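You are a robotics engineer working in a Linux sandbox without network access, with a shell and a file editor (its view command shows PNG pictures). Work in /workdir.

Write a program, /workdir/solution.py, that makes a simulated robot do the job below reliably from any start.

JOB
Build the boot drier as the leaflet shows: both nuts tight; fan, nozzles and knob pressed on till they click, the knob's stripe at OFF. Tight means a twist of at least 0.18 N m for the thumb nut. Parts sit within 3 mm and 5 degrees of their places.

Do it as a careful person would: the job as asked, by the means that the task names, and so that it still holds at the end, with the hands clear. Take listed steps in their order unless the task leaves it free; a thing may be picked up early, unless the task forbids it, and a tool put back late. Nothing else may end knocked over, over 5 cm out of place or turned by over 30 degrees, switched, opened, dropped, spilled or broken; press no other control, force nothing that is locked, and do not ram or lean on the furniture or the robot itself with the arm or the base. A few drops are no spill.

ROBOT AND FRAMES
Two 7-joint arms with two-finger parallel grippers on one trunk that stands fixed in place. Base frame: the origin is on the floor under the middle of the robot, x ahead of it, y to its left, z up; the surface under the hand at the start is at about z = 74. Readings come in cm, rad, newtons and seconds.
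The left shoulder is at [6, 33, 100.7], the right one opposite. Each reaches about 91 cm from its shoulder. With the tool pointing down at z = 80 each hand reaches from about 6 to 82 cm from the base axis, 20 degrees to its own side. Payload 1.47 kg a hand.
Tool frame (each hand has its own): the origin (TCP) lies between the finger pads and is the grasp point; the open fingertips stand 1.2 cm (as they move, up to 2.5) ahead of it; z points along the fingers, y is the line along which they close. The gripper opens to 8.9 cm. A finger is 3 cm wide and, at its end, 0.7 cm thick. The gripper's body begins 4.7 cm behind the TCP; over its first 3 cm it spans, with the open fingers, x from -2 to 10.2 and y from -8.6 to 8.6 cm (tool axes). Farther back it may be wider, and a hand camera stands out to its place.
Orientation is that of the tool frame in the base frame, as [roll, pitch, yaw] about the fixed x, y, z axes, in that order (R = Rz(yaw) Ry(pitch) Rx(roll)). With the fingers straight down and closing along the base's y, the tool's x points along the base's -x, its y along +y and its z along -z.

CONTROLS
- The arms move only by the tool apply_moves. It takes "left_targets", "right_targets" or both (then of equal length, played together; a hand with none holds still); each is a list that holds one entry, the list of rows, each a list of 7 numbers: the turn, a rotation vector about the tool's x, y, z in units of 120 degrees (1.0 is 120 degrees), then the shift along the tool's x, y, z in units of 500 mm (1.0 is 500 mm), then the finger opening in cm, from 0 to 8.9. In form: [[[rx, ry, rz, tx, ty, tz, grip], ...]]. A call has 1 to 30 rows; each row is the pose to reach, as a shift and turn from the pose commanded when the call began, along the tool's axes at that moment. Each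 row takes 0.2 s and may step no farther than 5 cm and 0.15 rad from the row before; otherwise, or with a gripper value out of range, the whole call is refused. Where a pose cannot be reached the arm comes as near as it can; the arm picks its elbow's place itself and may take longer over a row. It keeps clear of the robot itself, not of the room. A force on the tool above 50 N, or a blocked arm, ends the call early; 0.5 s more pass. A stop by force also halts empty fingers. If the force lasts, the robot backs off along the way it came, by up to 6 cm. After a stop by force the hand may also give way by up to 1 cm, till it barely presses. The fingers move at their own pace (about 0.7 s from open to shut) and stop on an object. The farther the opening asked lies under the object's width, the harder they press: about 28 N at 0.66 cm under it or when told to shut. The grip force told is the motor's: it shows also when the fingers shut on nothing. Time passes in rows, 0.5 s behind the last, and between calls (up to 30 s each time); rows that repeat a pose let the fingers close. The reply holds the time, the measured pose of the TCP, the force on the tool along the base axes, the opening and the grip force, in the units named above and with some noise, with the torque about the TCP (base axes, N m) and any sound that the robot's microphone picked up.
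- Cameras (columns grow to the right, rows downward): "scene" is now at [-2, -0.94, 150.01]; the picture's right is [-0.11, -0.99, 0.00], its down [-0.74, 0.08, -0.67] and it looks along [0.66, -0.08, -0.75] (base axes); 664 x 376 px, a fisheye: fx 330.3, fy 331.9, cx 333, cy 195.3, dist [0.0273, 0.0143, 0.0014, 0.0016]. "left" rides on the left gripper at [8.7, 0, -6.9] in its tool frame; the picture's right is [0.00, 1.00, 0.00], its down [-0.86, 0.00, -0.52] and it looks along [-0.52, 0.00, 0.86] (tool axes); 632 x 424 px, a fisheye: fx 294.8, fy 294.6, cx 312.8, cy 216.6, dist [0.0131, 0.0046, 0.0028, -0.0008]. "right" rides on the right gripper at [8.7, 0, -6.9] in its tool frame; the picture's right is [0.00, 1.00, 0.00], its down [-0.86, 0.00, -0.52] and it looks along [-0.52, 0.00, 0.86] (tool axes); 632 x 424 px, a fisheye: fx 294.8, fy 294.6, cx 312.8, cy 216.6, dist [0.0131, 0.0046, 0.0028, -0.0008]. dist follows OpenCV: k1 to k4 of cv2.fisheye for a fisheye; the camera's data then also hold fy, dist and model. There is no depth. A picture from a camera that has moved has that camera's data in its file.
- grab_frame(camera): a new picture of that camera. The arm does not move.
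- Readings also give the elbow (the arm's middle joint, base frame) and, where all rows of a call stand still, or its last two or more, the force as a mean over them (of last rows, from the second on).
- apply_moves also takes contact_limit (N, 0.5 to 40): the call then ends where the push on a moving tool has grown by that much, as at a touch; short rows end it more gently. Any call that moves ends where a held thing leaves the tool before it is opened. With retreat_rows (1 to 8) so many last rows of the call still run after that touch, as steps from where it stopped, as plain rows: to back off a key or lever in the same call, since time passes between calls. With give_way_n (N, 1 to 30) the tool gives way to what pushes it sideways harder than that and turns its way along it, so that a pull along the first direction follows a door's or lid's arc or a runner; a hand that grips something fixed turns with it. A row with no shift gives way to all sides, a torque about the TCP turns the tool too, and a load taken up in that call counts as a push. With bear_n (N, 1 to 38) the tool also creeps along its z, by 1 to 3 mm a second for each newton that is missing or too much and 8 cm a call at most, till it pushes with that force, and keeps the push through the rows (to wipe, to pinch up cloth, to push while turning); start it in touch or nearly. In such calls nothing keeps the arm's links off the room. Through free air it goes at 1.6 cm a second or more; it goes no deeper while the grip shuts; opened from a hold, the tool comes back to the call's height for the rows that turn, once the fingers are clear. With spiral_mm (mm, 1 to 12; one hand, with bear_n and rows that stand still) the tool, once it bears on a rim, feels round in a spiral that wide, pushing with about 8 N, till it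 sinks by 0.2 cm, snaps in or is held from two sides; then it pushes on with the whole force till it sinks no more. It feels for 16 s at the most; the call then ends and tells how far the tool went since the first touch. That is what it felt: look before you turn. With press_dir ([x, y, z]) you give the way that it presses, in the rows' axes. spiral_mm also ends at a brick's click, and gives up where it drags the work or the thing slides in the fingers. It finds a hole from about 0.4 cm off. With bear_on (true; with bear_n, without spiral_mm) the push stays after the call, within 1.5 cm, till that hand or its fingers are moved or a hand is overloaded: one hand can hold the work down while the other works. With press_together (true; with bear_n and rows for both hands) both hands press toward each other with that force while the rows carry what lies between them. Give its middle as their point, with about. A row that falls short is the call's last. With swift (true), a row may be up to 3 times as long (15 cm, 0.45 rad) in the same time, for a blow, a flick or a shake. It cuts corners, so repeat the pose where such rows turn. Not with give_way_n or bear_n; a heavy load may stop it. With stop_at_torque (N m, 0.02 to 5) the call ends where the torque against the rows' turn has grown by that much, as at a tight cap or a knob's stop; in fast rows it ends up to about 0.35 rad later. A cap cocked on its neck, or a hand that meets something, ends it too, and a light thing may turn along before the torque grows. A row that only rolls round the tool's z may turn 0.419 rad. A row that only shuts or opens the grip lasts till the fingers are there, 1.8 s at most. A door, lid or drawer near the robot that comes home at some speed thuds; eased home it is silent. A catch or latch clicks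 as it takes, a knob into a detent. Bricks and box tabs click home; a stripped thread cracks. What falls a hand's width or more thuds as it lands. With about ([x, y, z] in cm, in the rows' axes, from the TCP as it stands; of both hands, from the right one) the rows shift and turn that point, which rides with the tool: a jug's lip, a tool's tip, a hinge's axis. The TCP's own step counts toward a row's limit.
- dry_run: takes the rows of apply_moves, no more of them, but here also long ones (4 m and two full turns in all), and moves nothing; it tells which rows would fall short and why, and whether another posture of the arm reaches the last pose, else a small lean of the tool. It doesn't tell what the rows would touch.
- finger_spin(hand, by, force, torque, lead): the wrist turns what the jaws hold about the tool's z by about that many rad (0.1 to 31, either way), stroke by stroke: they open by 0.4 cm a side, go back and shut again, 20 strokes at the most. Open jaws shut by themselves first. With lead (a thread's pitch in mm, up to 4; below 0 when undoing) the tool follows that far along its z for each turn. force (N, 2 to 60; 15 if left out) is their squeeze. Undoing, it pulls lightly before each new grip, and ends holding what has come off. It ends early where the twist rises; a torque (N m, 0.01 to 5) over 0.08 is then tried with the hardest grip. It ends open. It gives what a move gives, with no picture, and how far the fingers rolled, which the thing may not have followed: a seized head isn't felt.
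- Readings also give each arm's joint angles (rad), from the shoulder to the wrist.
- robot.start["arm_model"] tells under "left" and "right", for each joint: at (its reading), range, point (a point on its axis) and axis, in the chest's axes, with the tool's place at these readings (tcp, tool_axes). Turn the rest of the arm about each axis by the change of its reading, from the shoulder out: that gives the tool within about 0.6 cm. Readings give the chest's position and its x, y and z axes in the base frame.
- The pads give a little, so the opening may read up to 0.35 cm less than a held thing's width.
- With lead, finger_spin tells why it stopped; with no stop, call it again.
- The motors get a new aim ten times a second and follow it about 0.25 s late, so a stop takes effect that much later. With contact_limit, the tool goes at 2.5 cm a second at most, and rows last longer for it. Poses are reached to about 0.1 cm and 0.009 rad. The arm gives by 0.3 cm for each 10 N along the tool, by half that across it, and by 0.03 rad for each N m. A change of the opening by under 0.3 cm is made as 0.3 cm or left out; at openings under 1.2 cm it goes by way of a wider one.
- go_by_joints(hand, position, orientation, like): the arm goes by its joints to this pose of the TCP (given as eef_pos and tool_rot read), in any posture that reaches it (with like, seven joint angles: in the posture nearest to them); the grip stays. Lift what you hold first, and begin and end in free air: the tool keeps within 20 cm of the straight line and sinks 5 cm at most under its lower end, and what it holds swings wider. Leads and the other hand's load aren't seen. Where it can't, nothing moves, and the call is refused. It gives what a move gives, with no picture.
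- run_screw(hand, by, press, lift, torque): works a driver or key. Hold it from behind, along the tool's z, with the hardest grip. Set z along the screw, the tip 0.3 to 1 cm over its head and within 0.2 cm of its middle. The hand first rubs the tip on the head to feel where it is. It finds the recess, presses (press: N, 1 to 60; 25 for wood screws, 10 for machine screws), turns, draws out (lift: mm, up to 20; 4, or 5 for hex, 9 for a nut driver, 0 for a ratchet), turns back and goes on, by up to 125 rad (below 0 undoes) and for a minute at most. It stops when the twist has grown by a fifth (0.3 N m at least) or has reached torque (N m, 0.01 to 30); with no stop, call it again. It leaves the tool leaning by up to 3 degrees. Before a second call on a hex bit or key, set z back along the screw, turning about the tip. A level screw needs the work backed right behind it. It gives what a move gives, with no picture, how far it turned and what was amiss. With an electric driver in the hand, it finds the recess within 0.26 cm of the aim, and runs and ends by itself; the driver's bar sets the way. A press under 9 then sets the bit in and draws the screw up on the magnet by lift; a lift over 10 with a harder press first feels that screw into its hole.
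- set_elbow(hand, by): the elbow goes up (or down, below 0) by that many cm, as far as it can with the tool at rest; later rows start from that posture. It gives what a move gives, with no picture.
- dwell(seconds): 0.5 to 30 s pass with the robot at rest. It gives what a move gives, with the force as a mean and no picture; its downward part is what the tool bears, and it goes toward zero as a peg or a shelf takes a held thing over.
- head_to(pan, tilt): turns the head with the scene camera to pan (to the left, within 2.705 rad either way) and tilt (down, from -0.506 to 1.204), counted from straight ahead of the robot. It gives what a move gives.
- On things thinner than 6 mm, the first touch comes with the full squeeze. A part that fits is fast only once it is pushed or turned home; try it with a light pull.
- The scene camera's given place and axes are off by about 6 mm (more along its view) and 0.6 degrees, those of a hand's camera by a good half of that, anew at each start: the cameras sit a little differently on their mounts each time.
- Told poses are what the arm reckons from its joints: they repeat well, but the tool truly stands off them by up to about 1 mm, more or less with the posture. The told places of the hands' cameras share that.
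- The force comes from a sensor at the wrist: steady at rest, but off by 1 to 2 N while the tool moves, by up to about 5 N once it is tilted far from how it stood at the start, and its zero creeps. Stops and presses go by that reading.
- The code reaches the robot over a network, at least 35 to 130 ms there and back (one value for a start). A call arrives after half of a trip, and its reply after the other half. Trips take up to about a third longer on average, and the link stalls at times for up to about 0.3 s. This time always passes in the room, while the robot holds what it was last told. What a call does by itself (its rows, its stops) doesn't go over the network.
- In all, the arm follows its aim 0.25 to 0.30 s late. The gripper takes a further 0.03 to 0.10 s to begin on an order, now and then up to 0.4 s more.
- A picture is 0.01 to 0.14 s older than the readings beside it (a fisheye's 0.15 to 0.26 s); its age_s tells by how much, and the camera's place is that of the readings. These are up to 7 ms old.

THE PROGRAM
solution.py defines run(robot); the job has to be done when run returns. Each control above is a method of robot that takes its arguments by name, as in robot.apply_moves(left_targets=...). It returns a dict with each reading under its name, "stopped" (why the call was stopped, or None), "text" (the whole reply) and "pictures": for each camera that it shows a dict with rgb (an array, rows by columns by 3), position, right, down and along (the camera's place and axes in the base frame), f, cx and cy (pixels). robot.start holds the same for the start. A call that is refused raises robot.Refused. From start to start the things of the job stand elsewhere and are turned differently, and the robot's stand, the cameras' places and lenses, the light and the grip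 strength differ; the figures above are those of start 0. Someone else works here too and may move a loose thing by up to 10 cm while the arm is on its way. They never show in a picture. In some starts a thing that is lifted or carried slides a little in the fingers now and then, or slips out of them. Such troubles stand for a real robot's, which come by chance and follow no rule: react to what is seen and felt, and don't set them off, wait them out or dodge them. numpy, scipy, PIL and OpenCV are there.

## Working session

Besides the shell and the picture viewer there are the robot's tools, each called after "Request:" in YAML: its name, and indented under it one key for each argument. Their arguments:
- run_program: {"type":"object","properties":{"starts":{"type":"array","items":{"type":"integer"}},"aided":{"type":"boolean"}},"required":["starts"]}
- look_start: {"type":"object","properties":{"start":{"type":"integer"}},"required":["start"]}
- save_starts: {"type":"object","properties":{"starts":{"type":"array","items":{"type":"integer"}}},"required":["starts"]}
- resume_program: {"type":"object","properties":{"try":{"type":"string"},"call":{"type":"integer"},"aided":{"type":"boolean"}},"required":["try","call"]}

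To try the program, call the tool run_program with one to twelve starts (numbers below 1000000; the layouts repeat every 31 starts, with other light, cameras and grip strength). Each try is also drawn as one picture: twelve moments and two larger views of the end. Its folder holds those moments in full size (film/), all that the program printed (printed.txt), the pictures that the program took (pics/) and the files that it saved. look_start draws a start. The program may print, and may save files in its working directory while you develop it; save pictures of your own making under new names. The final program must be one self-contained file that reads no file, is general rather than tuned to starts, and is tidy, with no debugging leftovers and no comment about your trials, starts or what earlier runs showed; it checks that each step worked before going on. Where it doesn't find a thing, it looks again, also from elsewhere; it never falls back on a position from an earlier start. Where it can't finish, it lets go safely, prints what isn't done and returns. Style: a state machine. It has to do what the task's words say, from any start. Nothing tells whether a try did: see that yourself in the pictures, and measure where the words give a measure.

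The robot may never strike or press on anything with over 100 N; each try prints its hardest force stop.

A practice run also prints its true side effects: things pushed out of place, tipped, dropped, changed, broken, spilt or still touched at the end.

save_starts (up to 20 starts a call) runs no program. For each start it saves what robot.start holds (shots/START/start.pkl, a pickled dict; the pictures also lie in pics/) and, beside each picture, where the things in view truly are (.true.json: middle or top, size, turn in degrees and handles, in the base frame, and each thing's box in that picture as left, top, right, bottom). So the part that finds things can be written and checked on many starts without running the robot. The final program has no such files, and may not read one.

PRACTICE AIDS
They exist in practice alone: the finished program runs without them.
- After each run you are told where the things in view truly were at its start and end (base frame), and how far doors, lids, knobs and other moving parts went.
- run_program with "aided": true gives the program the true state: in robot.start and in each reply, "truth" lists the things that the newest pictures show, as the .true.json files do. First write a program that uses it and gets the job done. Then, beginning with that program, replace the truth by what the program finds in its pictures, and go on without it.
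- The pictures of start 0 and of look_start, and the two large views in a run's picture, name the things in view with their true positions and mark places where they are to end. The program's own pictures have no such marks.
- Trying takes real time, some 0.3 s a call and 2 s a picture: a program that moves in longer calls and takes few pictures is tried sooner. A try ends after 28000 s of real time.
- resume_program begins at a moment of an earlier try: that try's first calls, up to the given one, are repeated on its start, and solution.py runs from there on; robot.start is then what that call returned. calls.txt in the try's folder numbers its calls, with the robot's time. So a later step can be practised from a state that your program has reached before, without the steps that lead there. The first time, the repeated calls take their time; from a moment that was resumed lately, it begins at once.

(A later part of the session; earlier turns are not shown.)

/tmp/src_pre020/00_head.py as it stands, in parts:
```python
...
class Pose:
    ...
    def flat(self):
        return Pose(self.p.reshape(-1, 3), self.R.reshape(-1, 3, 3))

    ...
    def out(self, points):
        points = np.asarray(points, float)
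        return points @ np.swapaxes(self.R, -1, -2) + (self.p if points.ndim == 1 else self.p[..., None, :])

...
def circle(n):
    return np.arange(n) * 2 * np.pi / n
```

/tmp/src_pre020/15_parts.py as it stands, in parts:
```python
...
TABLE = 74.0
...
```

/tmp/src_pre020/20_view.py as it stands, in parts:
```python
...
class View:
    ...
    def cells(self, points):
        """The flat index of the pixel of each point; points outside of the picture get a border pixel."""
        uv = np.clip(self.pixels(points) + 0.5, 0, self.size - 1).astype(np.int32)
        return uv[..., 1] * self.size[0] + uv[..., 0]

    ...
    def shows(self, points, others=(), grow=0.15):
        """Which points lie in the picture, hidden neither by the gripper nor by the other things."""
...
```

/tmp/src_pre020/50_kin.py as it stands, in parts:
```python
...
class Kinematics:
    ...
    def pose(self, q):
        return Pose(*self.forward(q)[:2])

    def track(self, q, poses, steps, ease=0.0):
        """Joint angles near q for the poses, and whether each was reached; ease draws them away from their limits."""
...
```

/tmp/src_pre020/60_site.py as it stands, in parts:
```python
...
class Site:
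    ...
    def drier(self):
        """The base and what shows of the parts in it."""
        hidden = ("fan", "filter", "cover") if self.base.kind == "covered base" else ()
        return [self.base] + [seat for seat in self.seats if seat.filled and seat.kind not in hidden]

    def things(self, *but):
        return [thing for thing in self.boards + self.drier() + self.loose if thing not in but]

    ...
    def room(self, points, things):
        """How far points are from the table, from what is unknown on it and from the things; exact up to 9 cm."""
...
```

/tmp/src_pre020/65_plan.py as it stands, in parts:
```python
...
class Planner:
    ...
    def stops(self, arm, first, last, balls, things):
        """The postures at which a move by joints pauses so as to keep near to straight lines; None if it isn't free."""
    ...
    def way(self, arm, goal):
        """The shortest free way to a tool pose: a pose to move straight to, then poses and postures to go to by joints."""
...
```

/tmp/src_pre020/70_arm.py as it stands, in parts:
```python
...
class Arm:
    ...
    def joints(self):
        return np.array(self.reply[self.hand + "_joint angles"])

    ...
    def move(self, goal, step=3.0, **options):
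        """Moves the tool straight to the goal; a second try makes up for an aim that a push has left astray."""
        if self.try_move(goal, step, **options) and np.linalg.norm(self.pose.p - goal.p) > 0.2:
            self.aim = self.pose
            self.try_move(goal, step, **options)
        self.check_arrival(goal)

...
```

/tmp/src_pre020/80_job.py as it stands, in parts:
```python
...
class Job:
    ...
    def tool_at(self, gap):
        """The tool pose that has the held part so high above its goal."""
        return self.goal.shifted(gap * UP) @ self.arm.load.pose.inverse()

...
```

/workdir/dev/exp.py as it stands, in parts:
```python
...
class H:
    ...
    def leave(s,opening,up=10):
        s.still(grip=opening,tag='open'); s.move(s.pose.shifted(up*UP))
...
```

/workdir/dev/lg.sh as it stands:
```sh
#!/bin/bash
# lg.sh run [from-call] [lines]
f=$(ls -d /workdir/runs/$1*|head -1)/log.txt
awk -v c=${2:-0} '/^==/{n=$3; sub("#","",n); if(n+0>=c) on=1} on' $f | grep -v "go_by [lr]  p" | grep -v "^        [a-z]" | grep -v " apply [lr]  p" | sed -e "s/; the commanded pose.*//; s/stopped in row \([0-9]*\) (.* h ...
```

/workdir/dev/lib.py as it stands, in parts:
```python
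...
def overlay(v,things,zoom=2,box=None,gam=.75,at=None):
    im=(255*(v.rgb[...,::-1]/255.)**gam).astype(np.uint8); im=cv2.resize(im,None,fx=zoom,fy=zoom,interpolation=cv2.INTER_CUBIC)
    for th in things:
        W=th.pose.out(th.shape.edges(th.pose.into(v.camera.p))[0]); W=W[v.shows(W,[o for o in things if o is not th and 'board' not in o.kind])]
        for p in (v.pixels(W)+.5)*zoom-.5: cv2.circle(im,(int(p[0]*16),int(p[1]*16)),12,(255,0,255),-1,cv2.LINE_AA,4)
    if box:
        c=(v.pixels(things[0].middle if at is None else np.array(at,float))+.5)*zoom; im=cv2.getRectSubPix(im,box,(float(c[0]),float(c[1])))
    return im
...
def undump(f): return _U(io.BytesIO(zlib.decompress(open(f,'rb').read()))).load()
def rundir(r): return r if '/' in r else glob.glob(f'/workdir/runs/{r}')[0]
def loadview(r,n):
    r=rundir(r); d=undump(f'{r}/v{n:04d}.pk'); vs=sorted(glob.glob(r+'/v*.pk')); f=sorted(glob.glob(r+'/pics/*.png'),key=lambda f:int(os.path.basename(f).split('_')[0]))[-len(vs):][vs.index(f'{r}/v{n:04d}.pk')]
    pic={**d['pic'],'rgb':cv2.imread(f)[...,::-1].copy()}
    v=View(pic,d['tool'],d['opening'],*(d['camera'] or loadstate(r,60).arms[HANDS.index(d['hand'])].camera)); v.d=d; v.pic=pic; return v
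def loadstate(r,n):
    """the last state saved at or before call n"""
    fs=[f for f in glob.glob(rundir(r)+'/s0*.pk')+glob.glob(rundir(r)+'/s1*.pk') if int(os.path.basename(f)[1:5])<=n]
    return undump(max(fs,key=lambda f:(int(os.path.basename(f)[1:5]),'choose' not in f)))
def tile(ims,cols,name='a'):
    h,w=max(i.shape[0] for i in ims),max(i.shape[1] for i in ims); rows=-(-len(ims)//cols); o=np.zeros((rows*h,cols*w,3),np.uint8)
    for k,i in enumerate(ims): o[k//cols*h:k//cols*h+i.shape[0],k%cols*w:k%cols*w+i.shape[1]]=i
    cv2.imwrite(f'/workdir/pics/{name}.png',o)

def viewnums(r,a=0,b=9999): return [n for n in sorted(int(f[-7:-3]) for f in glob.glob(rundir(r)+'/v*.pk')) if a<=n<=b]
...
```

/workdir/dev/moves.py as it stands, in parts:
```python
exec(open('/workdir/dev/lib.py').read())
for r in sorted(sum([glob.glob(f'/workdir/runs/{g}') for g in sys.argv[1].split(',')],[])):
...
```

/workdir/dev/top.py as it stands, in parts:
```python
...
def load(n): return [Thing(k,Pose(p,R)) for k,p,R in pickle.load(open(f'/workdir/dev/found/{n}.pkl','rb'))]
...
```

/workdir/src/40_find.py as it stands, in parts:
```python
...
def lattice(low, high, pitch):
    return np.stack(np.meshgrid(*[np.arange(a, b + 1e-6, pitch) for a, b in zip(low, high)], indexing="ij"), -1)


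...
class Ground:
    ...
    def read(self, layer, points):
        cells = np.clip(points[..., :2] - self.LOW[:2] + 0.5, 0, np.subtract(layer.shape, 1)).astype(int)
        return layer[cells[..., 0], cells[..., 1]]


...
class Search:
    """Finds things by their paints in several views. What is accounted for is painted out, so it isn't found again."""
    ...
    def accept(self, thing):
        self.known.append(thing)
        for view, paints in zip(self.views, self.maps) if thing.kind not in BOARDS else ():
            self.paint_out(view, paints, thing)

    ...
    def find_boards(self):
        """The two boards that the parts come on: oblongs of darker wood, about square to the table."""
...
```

```bash
cd /workdir && cat > /tmp/b3.py <<'E'
exec(open('/workdir/dev/lib.py').read())
ims=[]
for r,at in (('019_start10',26),('019_start3',26),('019_start3',999)):
    r=rundir(r); ns=viewnums(r)
    j=loadstate(r,at) if at>100 else undump(sorted(glob.glob(r+'/s002*_choose.pk'))[0])
    V=[loadview(r,n) for n in (ns[:12] if at<100 else ns[-12:])]
    s=Search(V)
    for t in j.site.drier()+j.site.loose: s.accept(t)
    a,b=s.find_boards()
    plane=lattice((25,0,TABLE+.9),(80,60,TABLE+.9),0.125)[:,:,0]
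    st=np.ma.stack([np.ma.array(v.rgb.reshape(-1,3)[v.cells(plane)]*1.0,mask=np.repeat((~v.shows(plane.reshape(-1,3)).reshape(plane.shape[:2]))[...,None],3,2)) for v in V[:6]])
    im=np.ma.median(st,0).filled(0)[...,::-1].astype(np.uint8).copy()
    for p in b.pose.out(b.shape.points):
        if p[2]>74.8: cv2.circle(im,(int(p[1]*8),int((p[0]-25)*8)),1,(255,0,255))
    ims.append(im[::-1,::-1])
tile(ims,3)
E
python3 /tmp/b3.py
```

```text
(no output)
```

View /workdir/pics/a.png

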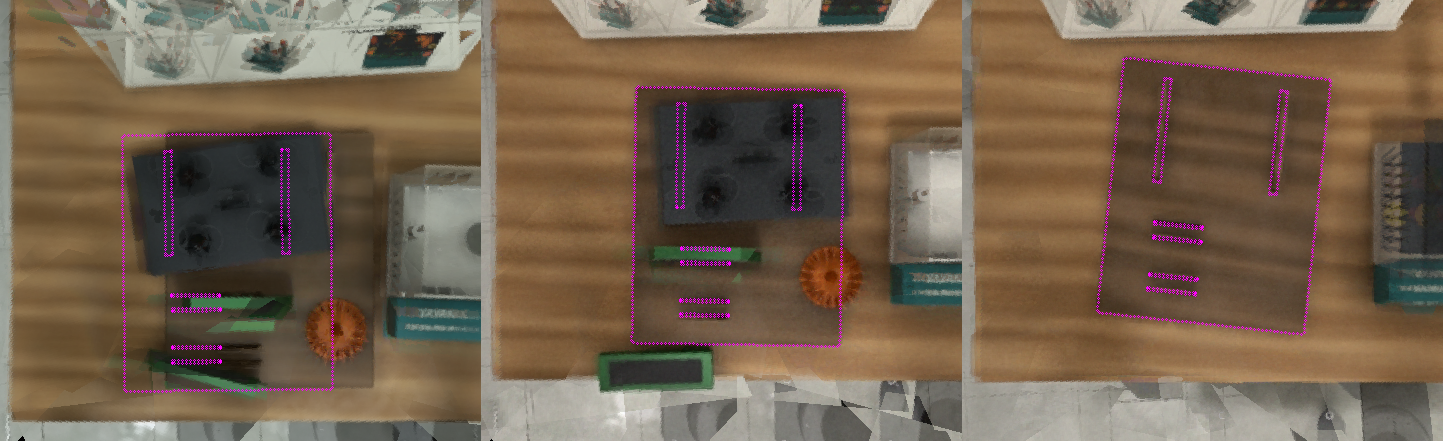

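```bash
cd /workdir && cat > /tmp/b4.py <<'E'
exec(open('/workdir/dev/lib.py').read())
r=rundir('019_start3'); last=None
names=set()
for n in viewnums(r):
    T=undump(f'{r}/v{n:04d}.pk')['truth']
    names|={t['name'] for t in T}
    s=[(t['name'],t['centre'],t['yaw'],t['tilt']) for t in T if t['name'] in('drier cover','fan wheel','charcoal filter')]
    if n<160: print(n,s)
print(names)
E
python3 /tmp/b4.py | cut -c1-260; ls runs/019_start3 | grep -v '\.pk$'
```

```text
3 [('charcoal filter', [47.9, 32.0, 77.1], -1.0, 0), ('charcoal filter', [33.7, 38.1, 74.7], -8.0, 90), ('drier cover', [59.7, 26.2, 77.1], 93.0, 0), ('fan wheel', [45.4, 16.3, 76.6], 178.0, 0)]
5 [('charcoal filter', [47.9, 32.0, 77.1], -1.0, 0), ('charcoal filter', [33.7, 38.1, 74.7], -8.0, 90), ('drier cover', [59.7, 26.2, 77.1], 93.0, 0), ('fan wheel', [45.4, 16.3, 76.6], 178.0, 0)]
7 [('charcoal filter', [47.9, 32.0, 77.1], -1.0, 0), ('charcoal filter', [33.7, 38.1, 74.7], -8.0, 90), ('drier cover', [59.7, 26.2, 77.1], 93.0, 0), ('fan wheel', [45.4, 16.3, 76.6], 178.0, 0)]
9 [('charcoal filter', [47.9, 32.0, 77.1], -1.0, 0), ('charcoal filter', [33.7, 38.1, 74.7], -8.0, 90), ('drier cover', [59.7, 26.2, 77.1], 93.0, 0), ('fan wheel', [45.4, 16.3, 76.6], 178.0, 0)]
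11 [('charcoal filter', [47.9, 32.0, 77.1], -1.0, 0), ('charcoal filter', [33.7, 38.1, 74.7], -8.0, 90), ('drier cover', [59.7, 26.2, 77.1], 93.0, 0), ('fan wheel', [45.4, 16.3, 76.6], 178.0, 0)]
13 [('charcoal filter', [47.9, 32.0, 77.1], -1.0, 0), ('charcoal filter', [33.7, 38.1, 74.7], -8.0, 90), ('drier cover', [59.7, 26.2, 77.1], 93.0, 0), ('fan wheel', [45.4, 16.3, 76.6], 178.0, 0)]
16 [('charcoal filter', [47.9, 32.0, 77.1], -1.0, 0), ('charcoal filter', [33.7, 38.1, 74.7], -8.0, 90), ('drier cover', [59.7, 26.2, 77.1], 93.0, 0), ('fan wheel', [45.4, 16.3, 76.6], 178.0, 0)]
18 [('charcoal filter', [47.9, 32.0, 77.1], -1.0, 0), ('charcoal filter', [33.7, 38.1, 74.7], -8.0, 90), ('drier cover', [59.7, 26.2, 77.1], 93.0, 0), ('fan wheel', [45.4, 16.3, 76.6], 178.0, 0)]
20 [('charcoal filter', [47.9, 32.0, 77.1], -1.0, 0), ('charcoal filter', [33.7, 38.1, 74.7], -8.0, 90), ('drier cover', [59.7, 26.2, 77.1], 93.0, 0), ('fan wheel', [45.4, 16.3, 76.6], 178.0, 0)]
22 [('charcoal filter', [47.9, 32.0, 77.1], -1.0, 0), ('charcoal filter', [33.7, 38.1, 74.7], -8.0, 90), ('drier cover', [59.7, 26.2, 77.1], 93.0, 0), ('fan wheel', [45.4, 16.3, 76.6], 178.0, 0)]
24 [('charcoal filter', [47.9, 32.0, 77.1], -1.0, 0), ('charcoal filter', [33.7, 38.1, 74.7], -8.0, 90), ('drier cover', [59.7, 26.2, 77.1], 93.0, 0), ('fan wheel', [45.4, 16.3, 76.6], 178.0, 0)]
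26 [('charcoal filter', [47.9, 32.0, 77.1], -1.0, 0), ('charcoal filter', [33.7, 38.1, 74.7], -8.0, 90), ('drier cover', [59.7, 26.2, 77.1], 93.0, 0), ('fan wheel', [45.4, 16.3, 76.6], 178.0, 0)]
29 [('charcoal filter', [47.9, 32.0, 77.1], -1.0, 0), ('charcoal filter', [33.7, 38.1, 74.7], -8.0, 90), ('drier cover', [59.7, 26.2, 77.1], 93.0, 0), ('fan wheel', [45.4, 16.3, 76.6], 178.0, 0)]
33 [('charcoal filter', [47.9, 32.0, 77.1], -1.0, 0), ('charcoal filter', [33.7, 38.1, 74.7], -8.0, 90), ('drier cover', [59.7, 26.2, 77.1], 93.0, 0), ('fan wheel', [45.4, 16.3, 76.6], 178.0, 0)]
37 [('charcoal filter', [47.9, 32.0, 77.1], -1.0, 0), ('charcoal filter', [33.7, 38.1, 74.7], -8.0, 90), ('drier cover', [59.7, 26.2, 77.1], 93.0, 0), ('fan wheel', [45.4, 16.3, 76.6], 178.0, 0)]
44 [('charcoal filter', [47.9, 32.0, 77.1], -1.0, 0), ('charcoal filter', [33.7, 38.1, 74.7], -8.0, 90), ('drier cover', [59.7, 26.2, 77.1], 93.0, 0), ('fan wheel', [45.4, 16.3, 76.6], 178.0, 0)]
52 [('charcoal filter', [47.9, 32.0, 77.1], -1.0, 0), ('charcoal filter', [33.7, 38.1, 74.7], -8.0, 90), ('drier cover', [59.7, 26.2, 77.1], 93.0, 0), ('fan wheel', [45.4, 16.3, 76.6], 178.0, 0)]
54 [('charcoal filter', [47.9, 32.0, 77.1], -1.0, 0), ('charcoal filter', [33.7, 38.1, 74.7], -8.0, 90), ('drier cover', [59.7, 26.2, 77.1], 93.0, 0), ('fan wheel', [45.4, 16.3, 76.6], 178.0, 0)]
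57 [('charcoal filter', [47.9, 32.0, 77.1], -1.0, 0), ('charcoal filter', [33.7, 38.1, 74.7], -8.0, 90), ('drier cover', [59.7, 26.2, 77.1], 93.0, 0), ('fan wheel', [45.4, 16.3, 76.6], 178.0, 0)]
64 [('charcoal filter', [47.9, 32.0, 77.1], -1.0, 0), ('charcoal filter', [33.7, 38.1, 74.7], -8.0, 90), ('drier cover', [59.7, 26.2, 77.1], 93.0, 0), ('fan wheel', [54.6, -2.9, 80.9], 137.0, 0)]
66 [('charcoal filter', [47.9, 32.0, 77.1], -1.0, 0), ('charcoal filter', [33.7, 38.1, 74.7], -8.0, 90), ('drier cover', [59.7, 26.2, 77.1], 93.0, 0), ('fan wheel', [54.5, -3.0, 79.2], 137.0, 0)]
75 [('charcoal filter', [47.9, 32.0, 77.1], -1.0, 0), ('charcoal filter', [33.7, 38.1, 74.7], -8.0, 90), ('drier cover', [59.7, 26.2, 77.1], 93.0, 0), ('fan wheel', [54.4, -3.1, 77.5], 137.0, 0)]
78 [('charcoal filter', [47.9, 32.0, 77.1], -1.0, 0), ('charcoal filter', [33.7, 38.1, 74.7], -8.0, 90), ('drier cover', [59.7, 26.2, 77.1], 93.0, 0), ('fan wheel', [54.4, -3.1, 77.5], 137.0, 0)]
80 [('charcoal filter', [47.9, 32.0, 77.1], -1.0, 0), ('charcoal filter', [33.7, 38.1, 74.7], -8.0, 90), ('drier cover', [59.7, 26.2, 77.1], 93.0, 0), ('fan wheel', [54.4, -3.1, 77.5], 137.0, 0)]
82 [('charcoal filter', [47.9, 32.0, 77.1], -1.0, 0), ('charcoal filter', [33.7, 38.1, 74.7], -8.0, 90), ('drier cover', [59.7, 26.2, 77.1], 93.0, 0), ('fan wheel', [54.4, -3.1, 77.5], 137.0, 0)]
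84 [('charcoal filter', [47.9, 32.0, 77.1], -1.0, 0), ('charcoal filter', [33.7, 38.1, 74.7], -8.0, 90), ('drier cover', [59.7, 26.2, 77.1], 93.0, 0), ('fan wheel', [54.4, -3.1, 77.5], 137.0, 0)]
87 [('charcoal filter', [47.9, 32.0, 77.1], -1.0, 0), ('charcoal filter', [33.7, 38.1, 74.7], -8.0, 90), ('drier cover', [59.7, 26.2, 77.1], 93.0, 0), ('fan wheel', [54.4, -3.1, 77.5], 137.0, 0)]
94 [('charcoal filter', [54.4, 3.1, 84.3], 89.0, 0), ('charcoal filter', [33.7, 38.1, 74.7], -8.0, 90), ('drier cover', [59.7, 26.2, 77.1], 93.0, 0), ('fan wheel', [54.4, -3.1, 77.5], 137.0, 0)]
96 [('charcoal filter', [54.4, 3.1, 82.6], 90.0, 0), ('charcoal filter', [33.7, 38.1, 74.7], -8.0, 90), ('drier cover', [59.7, 26.2, 77.1], 93.0, 0), ('fan wheel', [54.4, -3.1, 77.5], 137.0, 0)]
101 [('charcoal filter', [54.5, 3.1, 77.1], 90.0, 0), ('charcoal filter', [33.7, 38.1, 74.7], -8.0, 90), ('drier cover', [59.7, 26.2, 77.1], 93.0, 0), ('fan wheel', [54.4, -3.1, 77.5], 137.0, 0)]
104 [('charcoal filter', [54.5, 3.1, 77.1], 90.0, 0), ('charcoal filter', [33.7, 38.1, 74.7], -8.0, 90), ('drier cover', [59.7, 26.2, 77.1], 93.0, 0), ('fan wheel', [54.4, -3.1, 77.5], 137.0, 0)]
111 [('charcoal filter', [54.5, 3.1, 77.1], 90.0, 0), ('charcoal filter', [47.0, 45.0, 84.2], 110.0, 90), ('drier cover', [62.1, 26.2, 77.1], 88.0, 0), ('fan wheel', [54.4, -3.1, 77.5], 137.0, 0)]
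118 [('charcoal filter', [54.5, 3.1, 77.1], 90.0, 0), ('charcoal filter', [47.0, 45.0, 81.0], 110.0, 90), ('drier cover', [62.1, 26.2, 77.1], 88.0, 0), ('fan wheel', [54.4, -3.1, 77.5], 137.0, 0)]
120 [('charcoal filter', [54.5, 3.1, 77.1], 90.0, 0), ('charcoal filter', [47.0, 45.0, 81.0], 110.0, 90), ('drier cover', [62.1, 26.2, 77.1], 88.0, 0), ('fan wheel', [54.4, -3.1, 77.5], 137.0, 0)]
124 [('charcoal filter', [54.5, 3.1, 77.1], 90.0, 0), ('charcoal filter', [47.0, 45.0, 81.0], 110.0, 90), ('drier cover', [62.1, 26.2, 77.1], 88.0, 0), ('fan wheel', [54.4, -3.1, 77.5], 137.0, 0)]
131 [('charcoal filter', [54.5, 3.1, 77.1], 90.0, 0), ('charcoal filter', [54.3, -9.3, 84.3], 90.0, 180), ('drier cover', [62.1, 26.2, 77.1], 88.0, 0), ('fan wheel', [54.4, -3.1, 77.5], 137.0, 0)]
133 [('charcoal filter', [54.5, 3.1, 77.1], 90.0, 0), ('charcoal filter', [54.4, -9.2, 82.6], 90.0, 180), ('drier cover', [62.1, 26.2, 77.1], 88.0, 0), ('fan wheel', [54.4, -3.1, 77.5], 137.0, 0)]
138 [('charcoal filter', [54.5, 3.1, 77.1], 90.0, 0), ('charcoal filter', [54.4, -9.3, 77.1], 90.0, 180), ('drier cover', [62.1, 26.2, 77.1], 88.0, 0), ('fan wheel', [54.4, -3.1, 77.5], 137.0, 0)]
142 [('charcoal filter', [54.5, 3.1, 77.1], 90.0, 0), ('charcoal filter', [54.4, -9.3, 77.1], 90.0, 180), ('drier cover', [62.1, 26.2, 77.1], 88.0, 0), ('fan wheel', [54.4, -3.1, 77.5], 137.0, 0)]
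144 [('charcoal filter', [54.5, 3.1, 77.1], 90.0, 0), ('charcoal filter', [54.4, -9.3, 77.1], 90.0, 180), ('drier cover', [62.1, 26.2, 77.1], 88.0, 0), ('fan wheel', [54.4, -3.1, 77.5], 137.0, 0)]
146 [('charcoal filter', [54.5, 3.1, 77.1], 90.0, 0), ('charcoal filter', [54.4, -9.3, 77.1], 90.0, 180), ('drier cover', [62.1, 26.2, 77.1], 88.0, 0), ('fan wheel', [54.4, -3.1, 77.5], 137.0, 0)]
149 [('charcoal filter', [54.5, 3.1, 77.1], 90.0, 0), ('charcoal filter', [54.4, -9.3, 77.1], 90.0, 180), ('drier cover', [62.1, 26.2, 77.1], 88.0, 0), ('fan wheel', [54.4, -3.1, 77.5], 137.0, 0)]
155 [('charcoal filter', [54.5, 3.1, 77.1], 90.0, 0), ('charcoal filter', [54.4, -9.3, 77.1], 90.0, 180), ('drier cover', [54.5, -2.9, 85.6], 90.0, 0), ('fan wheel', [54.4, -3.1, 77.5], 137.0, 0)]
157 [('charcoal filter', [54.5, 3.1, 77.1], 90.0, 0), ('charcoal filter', [54.4, -9.3, 77.1], 90.0, 180), ('drier cover', [54.5, -3.2, 83.8], 90.0, 0), ('fan wheel', [54.4, -3.1, 77.5], 137.0, 0)]
{'boot drier base', 'fan wheel', 'timer knob', 'short air tube', 'thumb nut', 'air nozzle', 'charcoal filter', 'long air tube', 'drier cover'}
calls.txt
film
film.png
log.txt
pics
printed.txt
solution.py
```

```bash
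cd /workdir && dev/lg.sh 019_start3 24 95
```

```text
== inspect #26 37s
 #28 72s apply r {cl8} p[ 49.6 -21.47 86.45] F[0.3 0.2 0.1] w8.89 
 #32 78s apply r {cl8} p[ 50.1 -16.66 87.4 ] F[0.1 0. 0.6] w8.89 
 find_again [2.5s] True moved [-0.09 -0.17 -0. ] nozzle [ 49.51 -17.13 75.8 ] tilt 90.0 yaw -76.9 | err [ 0.01 -0.03 0.1 ] T 90 yaw 104.0
 set_aside [2.3s] nozzle right tool tilt 0/0 from [ 47.17 -17.68 75.8 ] to [ 57.61 -52.83 75.8 ] spot tilt 90 width 4.8 open 6.0 holdcost 1.4 hold p [ 1.69 -0. 2.4 ]
== pick #33 78s
 #36 88s apply r {cl8} p[ 49.47 -17.12 83.01] F[ 0.1 -0.2 0.4] w5.98 
 confirm [0.1s] True sup [0.73, 0.73] moved [-0.06 0.07 0. ] nozzle [ 49.45 -17.06 75.8 ] tilt 90.0 yaw -165.7 | err [-0.05 0.04 0.1 ] T 90 yaw 104.0
 #38 91s apply r {cl6} p[ 49.45 -17.07 77.49] F[ 0. -0.3 0.5] w5.98 
 #40 95s apply r {cl15} p[ 49.47 -17.09 80.5 ] F[-0.3 -0.2 0.1] w4.79 
== carry #40 95s
 #43 103s apply r {cl8} p[ 60.07 -53.02 80.78] F[0.1 0. 0.1] w4.79 
 refit_load [0.6s] sup 0.58 best 0.7 shift [-0.08 -0.01 0.08] turn [-0. -0. 0.] nozzle [ 60.05 -53.08 79.01] tilt 89.9 yaw -117.3 | err [-0.05 0.02 -0.09] T 90 yaw 86.0
 #45 105s apply r {cl6} p[ 59.98 -52.91 78.41] F[0.4 0.3 0.2] w4.79 
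== set_down #45 105s
 #46 108s apply r {cl3} p[ 60.05 -52.95 77.49] F[0.6 0.1 1.2] w4.79 
 height [0.0s] -0.09
== release #46 108s
 slide [0.1s] NONE
== inspect #48 110s
 find_again [0.9s] True moved [-0.1 -0.07 -0. ] fan [45.41 16.32 76.6 ] tilt 0.0 yaw -48.9 | err [0.01 0.02 0. ] T 0 yaw 178.0
 build_in [0.5s] fan right tool tilt 0/0 from [45.41 16.32 74.9 ] to [54.62 -2.92 75.8 ] SEAT width 1.78 open 3.0 holdcost 0.0 hold p [-0. 0. 4.5]
== pick #54 122s
 confirm [0.1s] True sup [0.68, 0.68] moved [-0.04 0.02 0. ] fan [45.37 16.33 76.6 ] tilt 0.0 yaw -93.9 | err [-0.03 0.03 0. ] T 0 yaw 178.0
 #58 129s apply r {cl6} p[45.39 16.31 79.35] F[-0.2 0.1 0.7] w2.97 
 #60 132s apply r {cl15} p[45.39 16.33 82.39] F[ 0.3 -0.2 -0.1] w1.78 
== carry #60 132s
 #63 139s apply r {cl8} p[54.62 -2.94 83.67] F[-0.1 0. 0.2] w1.78 
 refit_load [0.8s] sup 0.66 best 0.68 shift [-0.07 0.03 0.03] turn [ 0.01 -0.31 -0. ] fan [54.57 -2.98 80.84] tilt 0.4 yaw -135.2 | err [-0.03 -0.08 -0.06] T 0 yaw 137.0
 confirm [0.2s] True sup [0.68, 0.68] moved [-0.07 -0.08 -0.02] base [52.05 -3. 77.78] tilt 0.0 yaw -90.2 | err [0.05 0. ] T 0 yaw -90.0
 refit_seat [0.2s] sup [0.68, 0.68] goal [54.55 -3.01 75.78] moved [-0.07 -0.08 -0.02]
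 #65 142s apply r {cl6} p[54.59 -3.03 82.03] F[-0.1 0. 0.3] w1.78 
 refit_load [0.6s] sup 0.66 best 0.67 shift [-0.02 0.01 0.02] turn [ 0. -0.17 0. ] fan [54.55 -3.09 79.18] tilt 0.3 yaw -135.3 | err [ 0.05 -0.09 -0.02] T 0 yaw 137.0
 confirm [0.2s] True sup [0.68, 0.68] moved [-0.01 0.02 -0.01] base [52.05 -2.98 77.79] tilt 0.0 yaw -90.2 | err [0.05 0.02] T 0 yaw -90.0
 refit_seat [0.2s] sup [0.68, 0.68] goal [54.55 -2.99 75.79] moved [-0.01 0.02 0.01]
 #67 144s apply r {cl6} p[54.61 -2.92 81.45] F[ 0.3 -0.3 0.2] w1.78 
== insert #67 144s
 #68 145s apply r {cl3} p[54.59 -2.91 81.48] F[-0.3 0. 0.3] w1.78 TOUCH3
 height [0.0s] 1.14
 height [0.0s] 1.14
 #69 156s apply r {'bear_n': 25, 'spiral_mm': 3.5} p[54.43 -3.03 80.44] F[-0.3 -0.2 1.8] w1.78 {'went': [-0.17, -0.09, 0.02]} it sank and bears again, or is held from two sides
 height [0.0s] 0.10
 height [0.0s] 0.10
 #70 159s apply r {'bear_n': 27} p[54.65 -2.88 79.62] F[-7.6 -5.3 25. ] w1.78 {'heard': 'snap'} 
== release #71 160s
== verify #74 164s
 confirm [0.2s] True sup [0.66, 0.66] moved [-0.09 -0.12 -0.03] base [51.95 -3.1 77.77] tilt 0.0 yaw -90.5 | err [0.05 0. ] T 0 yaw -90.0
 seen_height [0.4s] -0.01 sup [0.66, 0.66, 0.71, 0.71, 0.71, 0.71] fan [54.45 -3.12 77.47] tilt 0.0 yaw -90.5 | err [ 0.05 -0.02 -0.03] T 0 yaw 137.0
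== inspect #75 164s
 find_again [0.8s] True moved [-0.15 -0.16 -0. ] filter [47.93 31.93 77.13] tilt 0.0 yaw -1.0 | err [ 0.03 -0.07 0.03] T 0 yaw -1.0
== inspect #80 172s
 find_again [1.3s] True moved [-0.02 -0.17 0. ] filter [33.76 38.11 74.71] tilt 90.0 yaw 77.4 | err [0.06 0.01 0.01] T 90 yaw -8.0
 build_in [0.6s] filter left tool tilt 0/0 from [47.93 31.93 74.9 ] to [54.5 3.08 74.87] SEAT width 1.4 open 2.6 holdcost 2.1 hold p [-0. -3.5 5.3]
== pick #84 179s
 confirm [0.1s] True sup [0.59, 0.59] moved [ 0.01 -0.06 0. ] filter [47.94 31.87 77.13] tilt 0.0 yaw -1.0 | err [ 0.04 -0.13 0.03] T 0 yaw -1.0
 #88 189s apply l {cl6} p[47.86 28.4 80.18] F[0.3 0.1 0.1] w2.55 
 #90 192s apply l {cl15} p[47.83 28.41 83.21] F[ 0.8 -0.1 -0.3] w1.4 
== carry #90 192s
 #93 198s apply l {cl8} p[57.92 3.02 87.3 ] F[ 0.6 -0.1 -0.5] w1.4 
 refit_load [0.8s] sup 0.6 best 0.63 shift [-0.09 0. -0.05] turn [-0.04 -0.03 0.26] filter [54.37 3.07 84.29] tilt 0.0 yaw 89.1 | err [-0.03 -0.03 -0.01] T 0 yaw 89.0
 confirm [0.2s] True sup [0.6, 0.6] moved [-0.06 -0.04 0.01] base [51.89 -3.14 77.81] tilt 0.0 yaw -90.3 | err [-0.01 -0.04] T 0 yaw -90.0
 refit_seat [0.2s] sup [0.6, 0.6] goal [54.43 3.05 74.9 ] moved [-0.07 -0.03 0.03]
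 #95 201s apply l {cl6} p[57.96 3.03 85.6 ] F[ 0.4 -0.4 -0.2] w1.4 
 refit_load [1.3s] sup 0.61 best 0.69 shift [ 0.04 -0. -0.14] turn [-0.01 0.97 0.08] filter [54.44 3.06 82.74] tilt 0.9 yaw 89.6 | err [ 0.04 -0.04 0.14] T 0 yaw 90.0
 confirm [0.3s] True sup [0.56, 0.56] moved [0.04 0.03 0.01] base [51.94 -3.11 77.81] tilt 0.0 yaw -90.4 | err [ 0.04 -0.01] T 0 yaw -90.0
 refit_seat [0.3s] sup [0.56, 0.56] goal [54.48 3.07 74.92] moved [0.05 0.03 0.01]
 #97 204s apply l {cl6} p[58.02 3.01 84.86] F[ 0.3 -0.1 0. ] w1.4 
== insert #97 204s
 #98 210s apply l {cl7} p[58.03 2.99 80.18] F[0.3 0.3 0.4] w1.4 TOUCH29
 height [0.0s] 0.20
 height [0.0s] 0.20
== release #98 210s
== verify #100 213s
 confirm [0.2s] True sup [0.56, 0.56] moved [-0.02 -0.03 0. ] base [51.92 -3.14 77.8 ] tilt 0.0 yaw -90.3 | err [ 0.02 -0.04] T 0 yaw -90.0
 seen_height [0.4s] 0.27 sup [0.56, 0.56, 0.51, 0.51, 0.5, 0.47] filter [54.45 3.04 77.13] tilt 0.0 yaw -90.3 | err [-0.05 -0.06 0.03] T 0 yaw 90.0
 build_in [2.1s] filter left tool tilt 30/60 from [31.54 38.05 74.71] to [44.91 44.25 81.05] spot tilt 90 width 4.45 open 5.7 holdcost 2.1 hold p [ 2.57 -5.99 2.23]
== pick #101 213s
 confirm [0.1s] True sup [0.75, 0.75] moved [-0.11 0.01 -0. ] filter [33.65 38.12 74.71] tilt 90.0 yaw -73.5 | err [-0.05 0.02 0.01] T 90 yaw -8.0
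 #105 223s apply l {cl6} p[33.5 44.1 77.33] F[ 0.9 0.1 -0.4] w5.67 
 #107 227s apply l {cl15} p[33.56 44.07 80.3 ] F[ 0.6 0.1 -0.7] w4.48 
== carry #107 227s
 #110 236s apply l {cl8} p[47.85 42.62 90.3 ] F[ 0.6 -0.6 0.6] w4.48 
 refit_load [1.1s] sup 0.58 best 0.59 shift [-0.04 -0.03 -0.11] turn [ 0.12 -0.8 0.2 ] filter [46.96 44.95 84.31] tilt 90.1 yaw -70.1 | err [-0.04 -0.05 0.11] T 90 yaw 110.0
 #112 239s apply l {cl6} p[47.86 42.58 87.76] F[ 0.7 -0.6 0.8] w4.48 
== set_down #112 239s
 #113 241s apply l {cl3} p[47.87 42.6 87.07] F[ 0.5 -0.7 1.2] w4.48 TOUCH8
 height [0.0s] 0.08
== release #113 241s
== inspect #115 244s
 find_again [0.9s] True moved [ 0.05 -0.04 -0.08] filter [47. 45. 81.05] tilt 90.0 yaw -70.2 | err [-0. 0. 0.05] T 90 yaw 110.0
 build_in [0.2s] filter left tool tilt 45/45 from [44.91 44.25 81.05] to [54.38 -9.36 74.91] SEAT width 1.4 open 2.6 holdcost 0.0 hold p [0. 1.27 4.77]
== pick #120 252s
 #123 261s apply l {cl8} p[53. 47.22 86.18] F[0.6 0.2 0.2] w2.55 
 confirm [0.1s] True sup [0.58, 0.58] moved [-0.12 -0.01 -0. ] filter [46.88 44.99 81.05] tilt 90.0 yaw 109.8 | err [-0.12 -0.01 0.05] T 90 yaw 110.0
 #125 264s apply l {cl6} p[49.21 45.88 82.3 ] F[0.4 0. 0.3] w2.55 
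```

```bash
cd /workdir && grep -A3 -E "#10[1-9] |#110 " runs/019_start3/log.txt | grep -E "#1[01]" | cut -c1-200; cat > /tmp/b5.py <<'E'
exec(open('/workdir/dev/lib.py').read())
r=rundir('019_start3'); j=undump(r+'/s0101_pick.pk')
ims=[overlay(loadview(r,n),j.site.boards[1:]+[p for p in j.site.loose if p.kind in('cover',)],zoom=1) for n in (101,104,111,118)]
tile(ims,2)
E
python3 /tmp/b5.py; cat runs/019_start3/printed.txt
```

```text
== pick #101 213s cpu 89 wall 853
      #102 217s apply l  p[58.09  2.98 85.69] F[ 0.3 -0.1  0.2] w5.67   
      #103 220s go_by l  p[33.58 46.8  82.06] F[ 0.7  0.1 -0.5] w5.67   
      #105 223s apply l {'contact_limit': 6} p[33.5  44.1  77.33] F[ 0.9  0.1 -0.4] w5.67   
      #106 225s apply l  p[33.52 44.12 77.33] F[ 0.6 -0.4  2.8] w4.48   
      #107 227s apply l {'contact_limit': 15} p[33.56 44.07 80.3 ] F[ 0.6  0.1 -0.7] w4.48   
== carry #107 227s cpu 89 wall 878
      #108 228s apply l  p[33.64 44.1  82.24] F[ 0.9  0.  -0.2] w4.48   
      #109 233s go_by l  p[47.89 42.64 96.33] F[ 0.3 -0.1  0.6] w4.48   
      #110 236s apply l {'contact_limit': 8} p[47.85 42.62 90.3 ] F[ 0.6 -0.6  0.6] w4.48   
      #112 239s apply l {'contact_limit': 6} p[47.86 42.58 87.76] F[ 0.7 -0.6  0.8] w4.48   
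== set_down #112 239s cpu 91 wall 908
The boot drier is built.
sim 1238s calls 476 cpu 234 wall 3608 rss 216MB
```

View /workdir/pics/a.png

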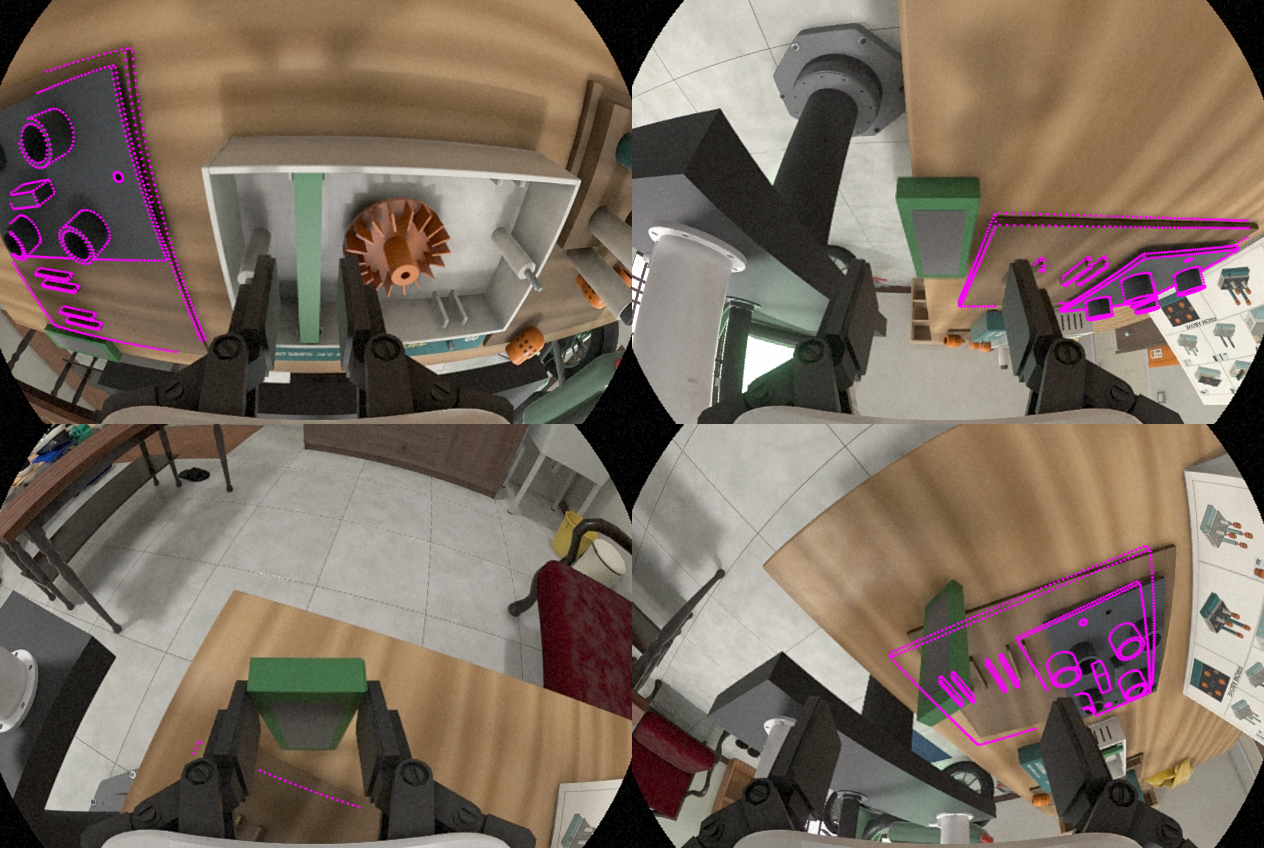

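```bash
cd /workdir && cat > /tmp/b6.py <<'E'
exec(open('/workdir/dev/lib.py').read())
r=rundir('019_start3'); j=undump(r+'/s0107_carry.pk'); arm=j.arm; j.goal=j.move.goal
goal=j.tool_at(3.3); leave,stops=j.planner.way(arm,goal); print(leave.p,[(p.p,q) for p,q in stops])
first=arm.kinematics.track(arm.joints[None],leave.flat(),15)[0][0]; print(arm.joints,first)
Q=np.linspace(first,stops[-1][1],21); T=arm.kinematics.pose(Q)
for k in range(21):
    skin=(T[k]@arm.load.pose).out(arm.load.shape.points); room=j.site.room(skin,j.site.things(arm.part)); print(k,T[k].p,round(room.min(),2),skin[room.argmin()])
j2=undump(r+'/s0112_set_down.pk'); print(j2.arm.joints)
E
python3 /tmp/b6.py; sed -n 105,112p runs/019_start3/calls.txt | cut -c1-400
```

```text
[33.56 44.07 80.3 ] [(array([35.97, 42.84, 85.06]), array([-0.17,  0.1 , -0.04,  2.27, -0.15,  1.31,  1.46])), (array([47.91, 42.54, 98.35]), array([ 0.22,  0.22, -0.  ,  1.94, -0.82,  1.68,  2.36]))]
[-0.57 -0.01 -0.08  2.61  0.52  0.94  0.56] [-0.57 -0.01 -0.08  2.61  0.53  0.94  0.56]
0 [33.56 44.07 80.3 ] 2.29 [36.12 31.21 76.98]
1 [33.76 43.43 80.62] 2.5 [35.68 30.55 76.97]
2 [33.9  42.9  80.95] 2.74 [35.19 30.06 76.89]
3 [34.01 42.5  81.29] 2.75 [34.67 29.78 76.75]
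4 [34.11 42.23 81.67] 2.57 [34.15 29.71 76.57]
5 [34.23 42.09 82.08] 2.35 [33.66 29.85 76.35]
6 [34.4  42.06 82.55] 2.13 [33.24 30.22 76.13]
7 [34.64 42.14 83.06] 1.91 [32.93 30.8  75.91]
8 [34.97 42.31 83.65] 1.72 [32.75 31.59 75.72]
9 [35.41 42.55 84.31] 1.58 [32.74 32.57 75.58]
10 [35.97 42.84 85.06] 1.53 [32.94 33.73 75.53]
11 [36.66 43.15 85.9 ] 1.59 [33.22 34.93 75.59]
12 [37.48 43.45 86.83] 1.77 [33.89 36.35 75.77]
13 [38.44 43.73 87.88] 2.12 [34.99 37.79 76.12]
14 [39.53 43.93 89.03] 2.03 [36.21 39.32 76.66]
15 [40.73 44.06 90.3 ] 2.52 [37.72 40.83 77.42]
16 [42.04 44.07 91.68] 3.67 [39.5  42.27 78.42]
17 [43.44 43.94 93.18] 5.21 [41.99 42.55 79.94]
18 [44.9  43.65 94.79] 6.97 [44.17 43.52 81.46]
19 [46.4  43.19 96.52] 9.13 [46.28 45.66 83.13]
20 [47.91 42.54 98.35] 11.3 [44.79 44.95 85.3 ]
[ 0.22  0.41 -0.02  2.   -0.84  1.51  2.54]
105 223.1 s apply_moves
106 224.9 s apply_moves
107 227.0 s apply_moves
108 228.5 s apply_moves
109 232.7 s go_by_joints
110 236.0 s apply_moves
111 236.1 s grab_frame
112 239.1 s apply_moves
```

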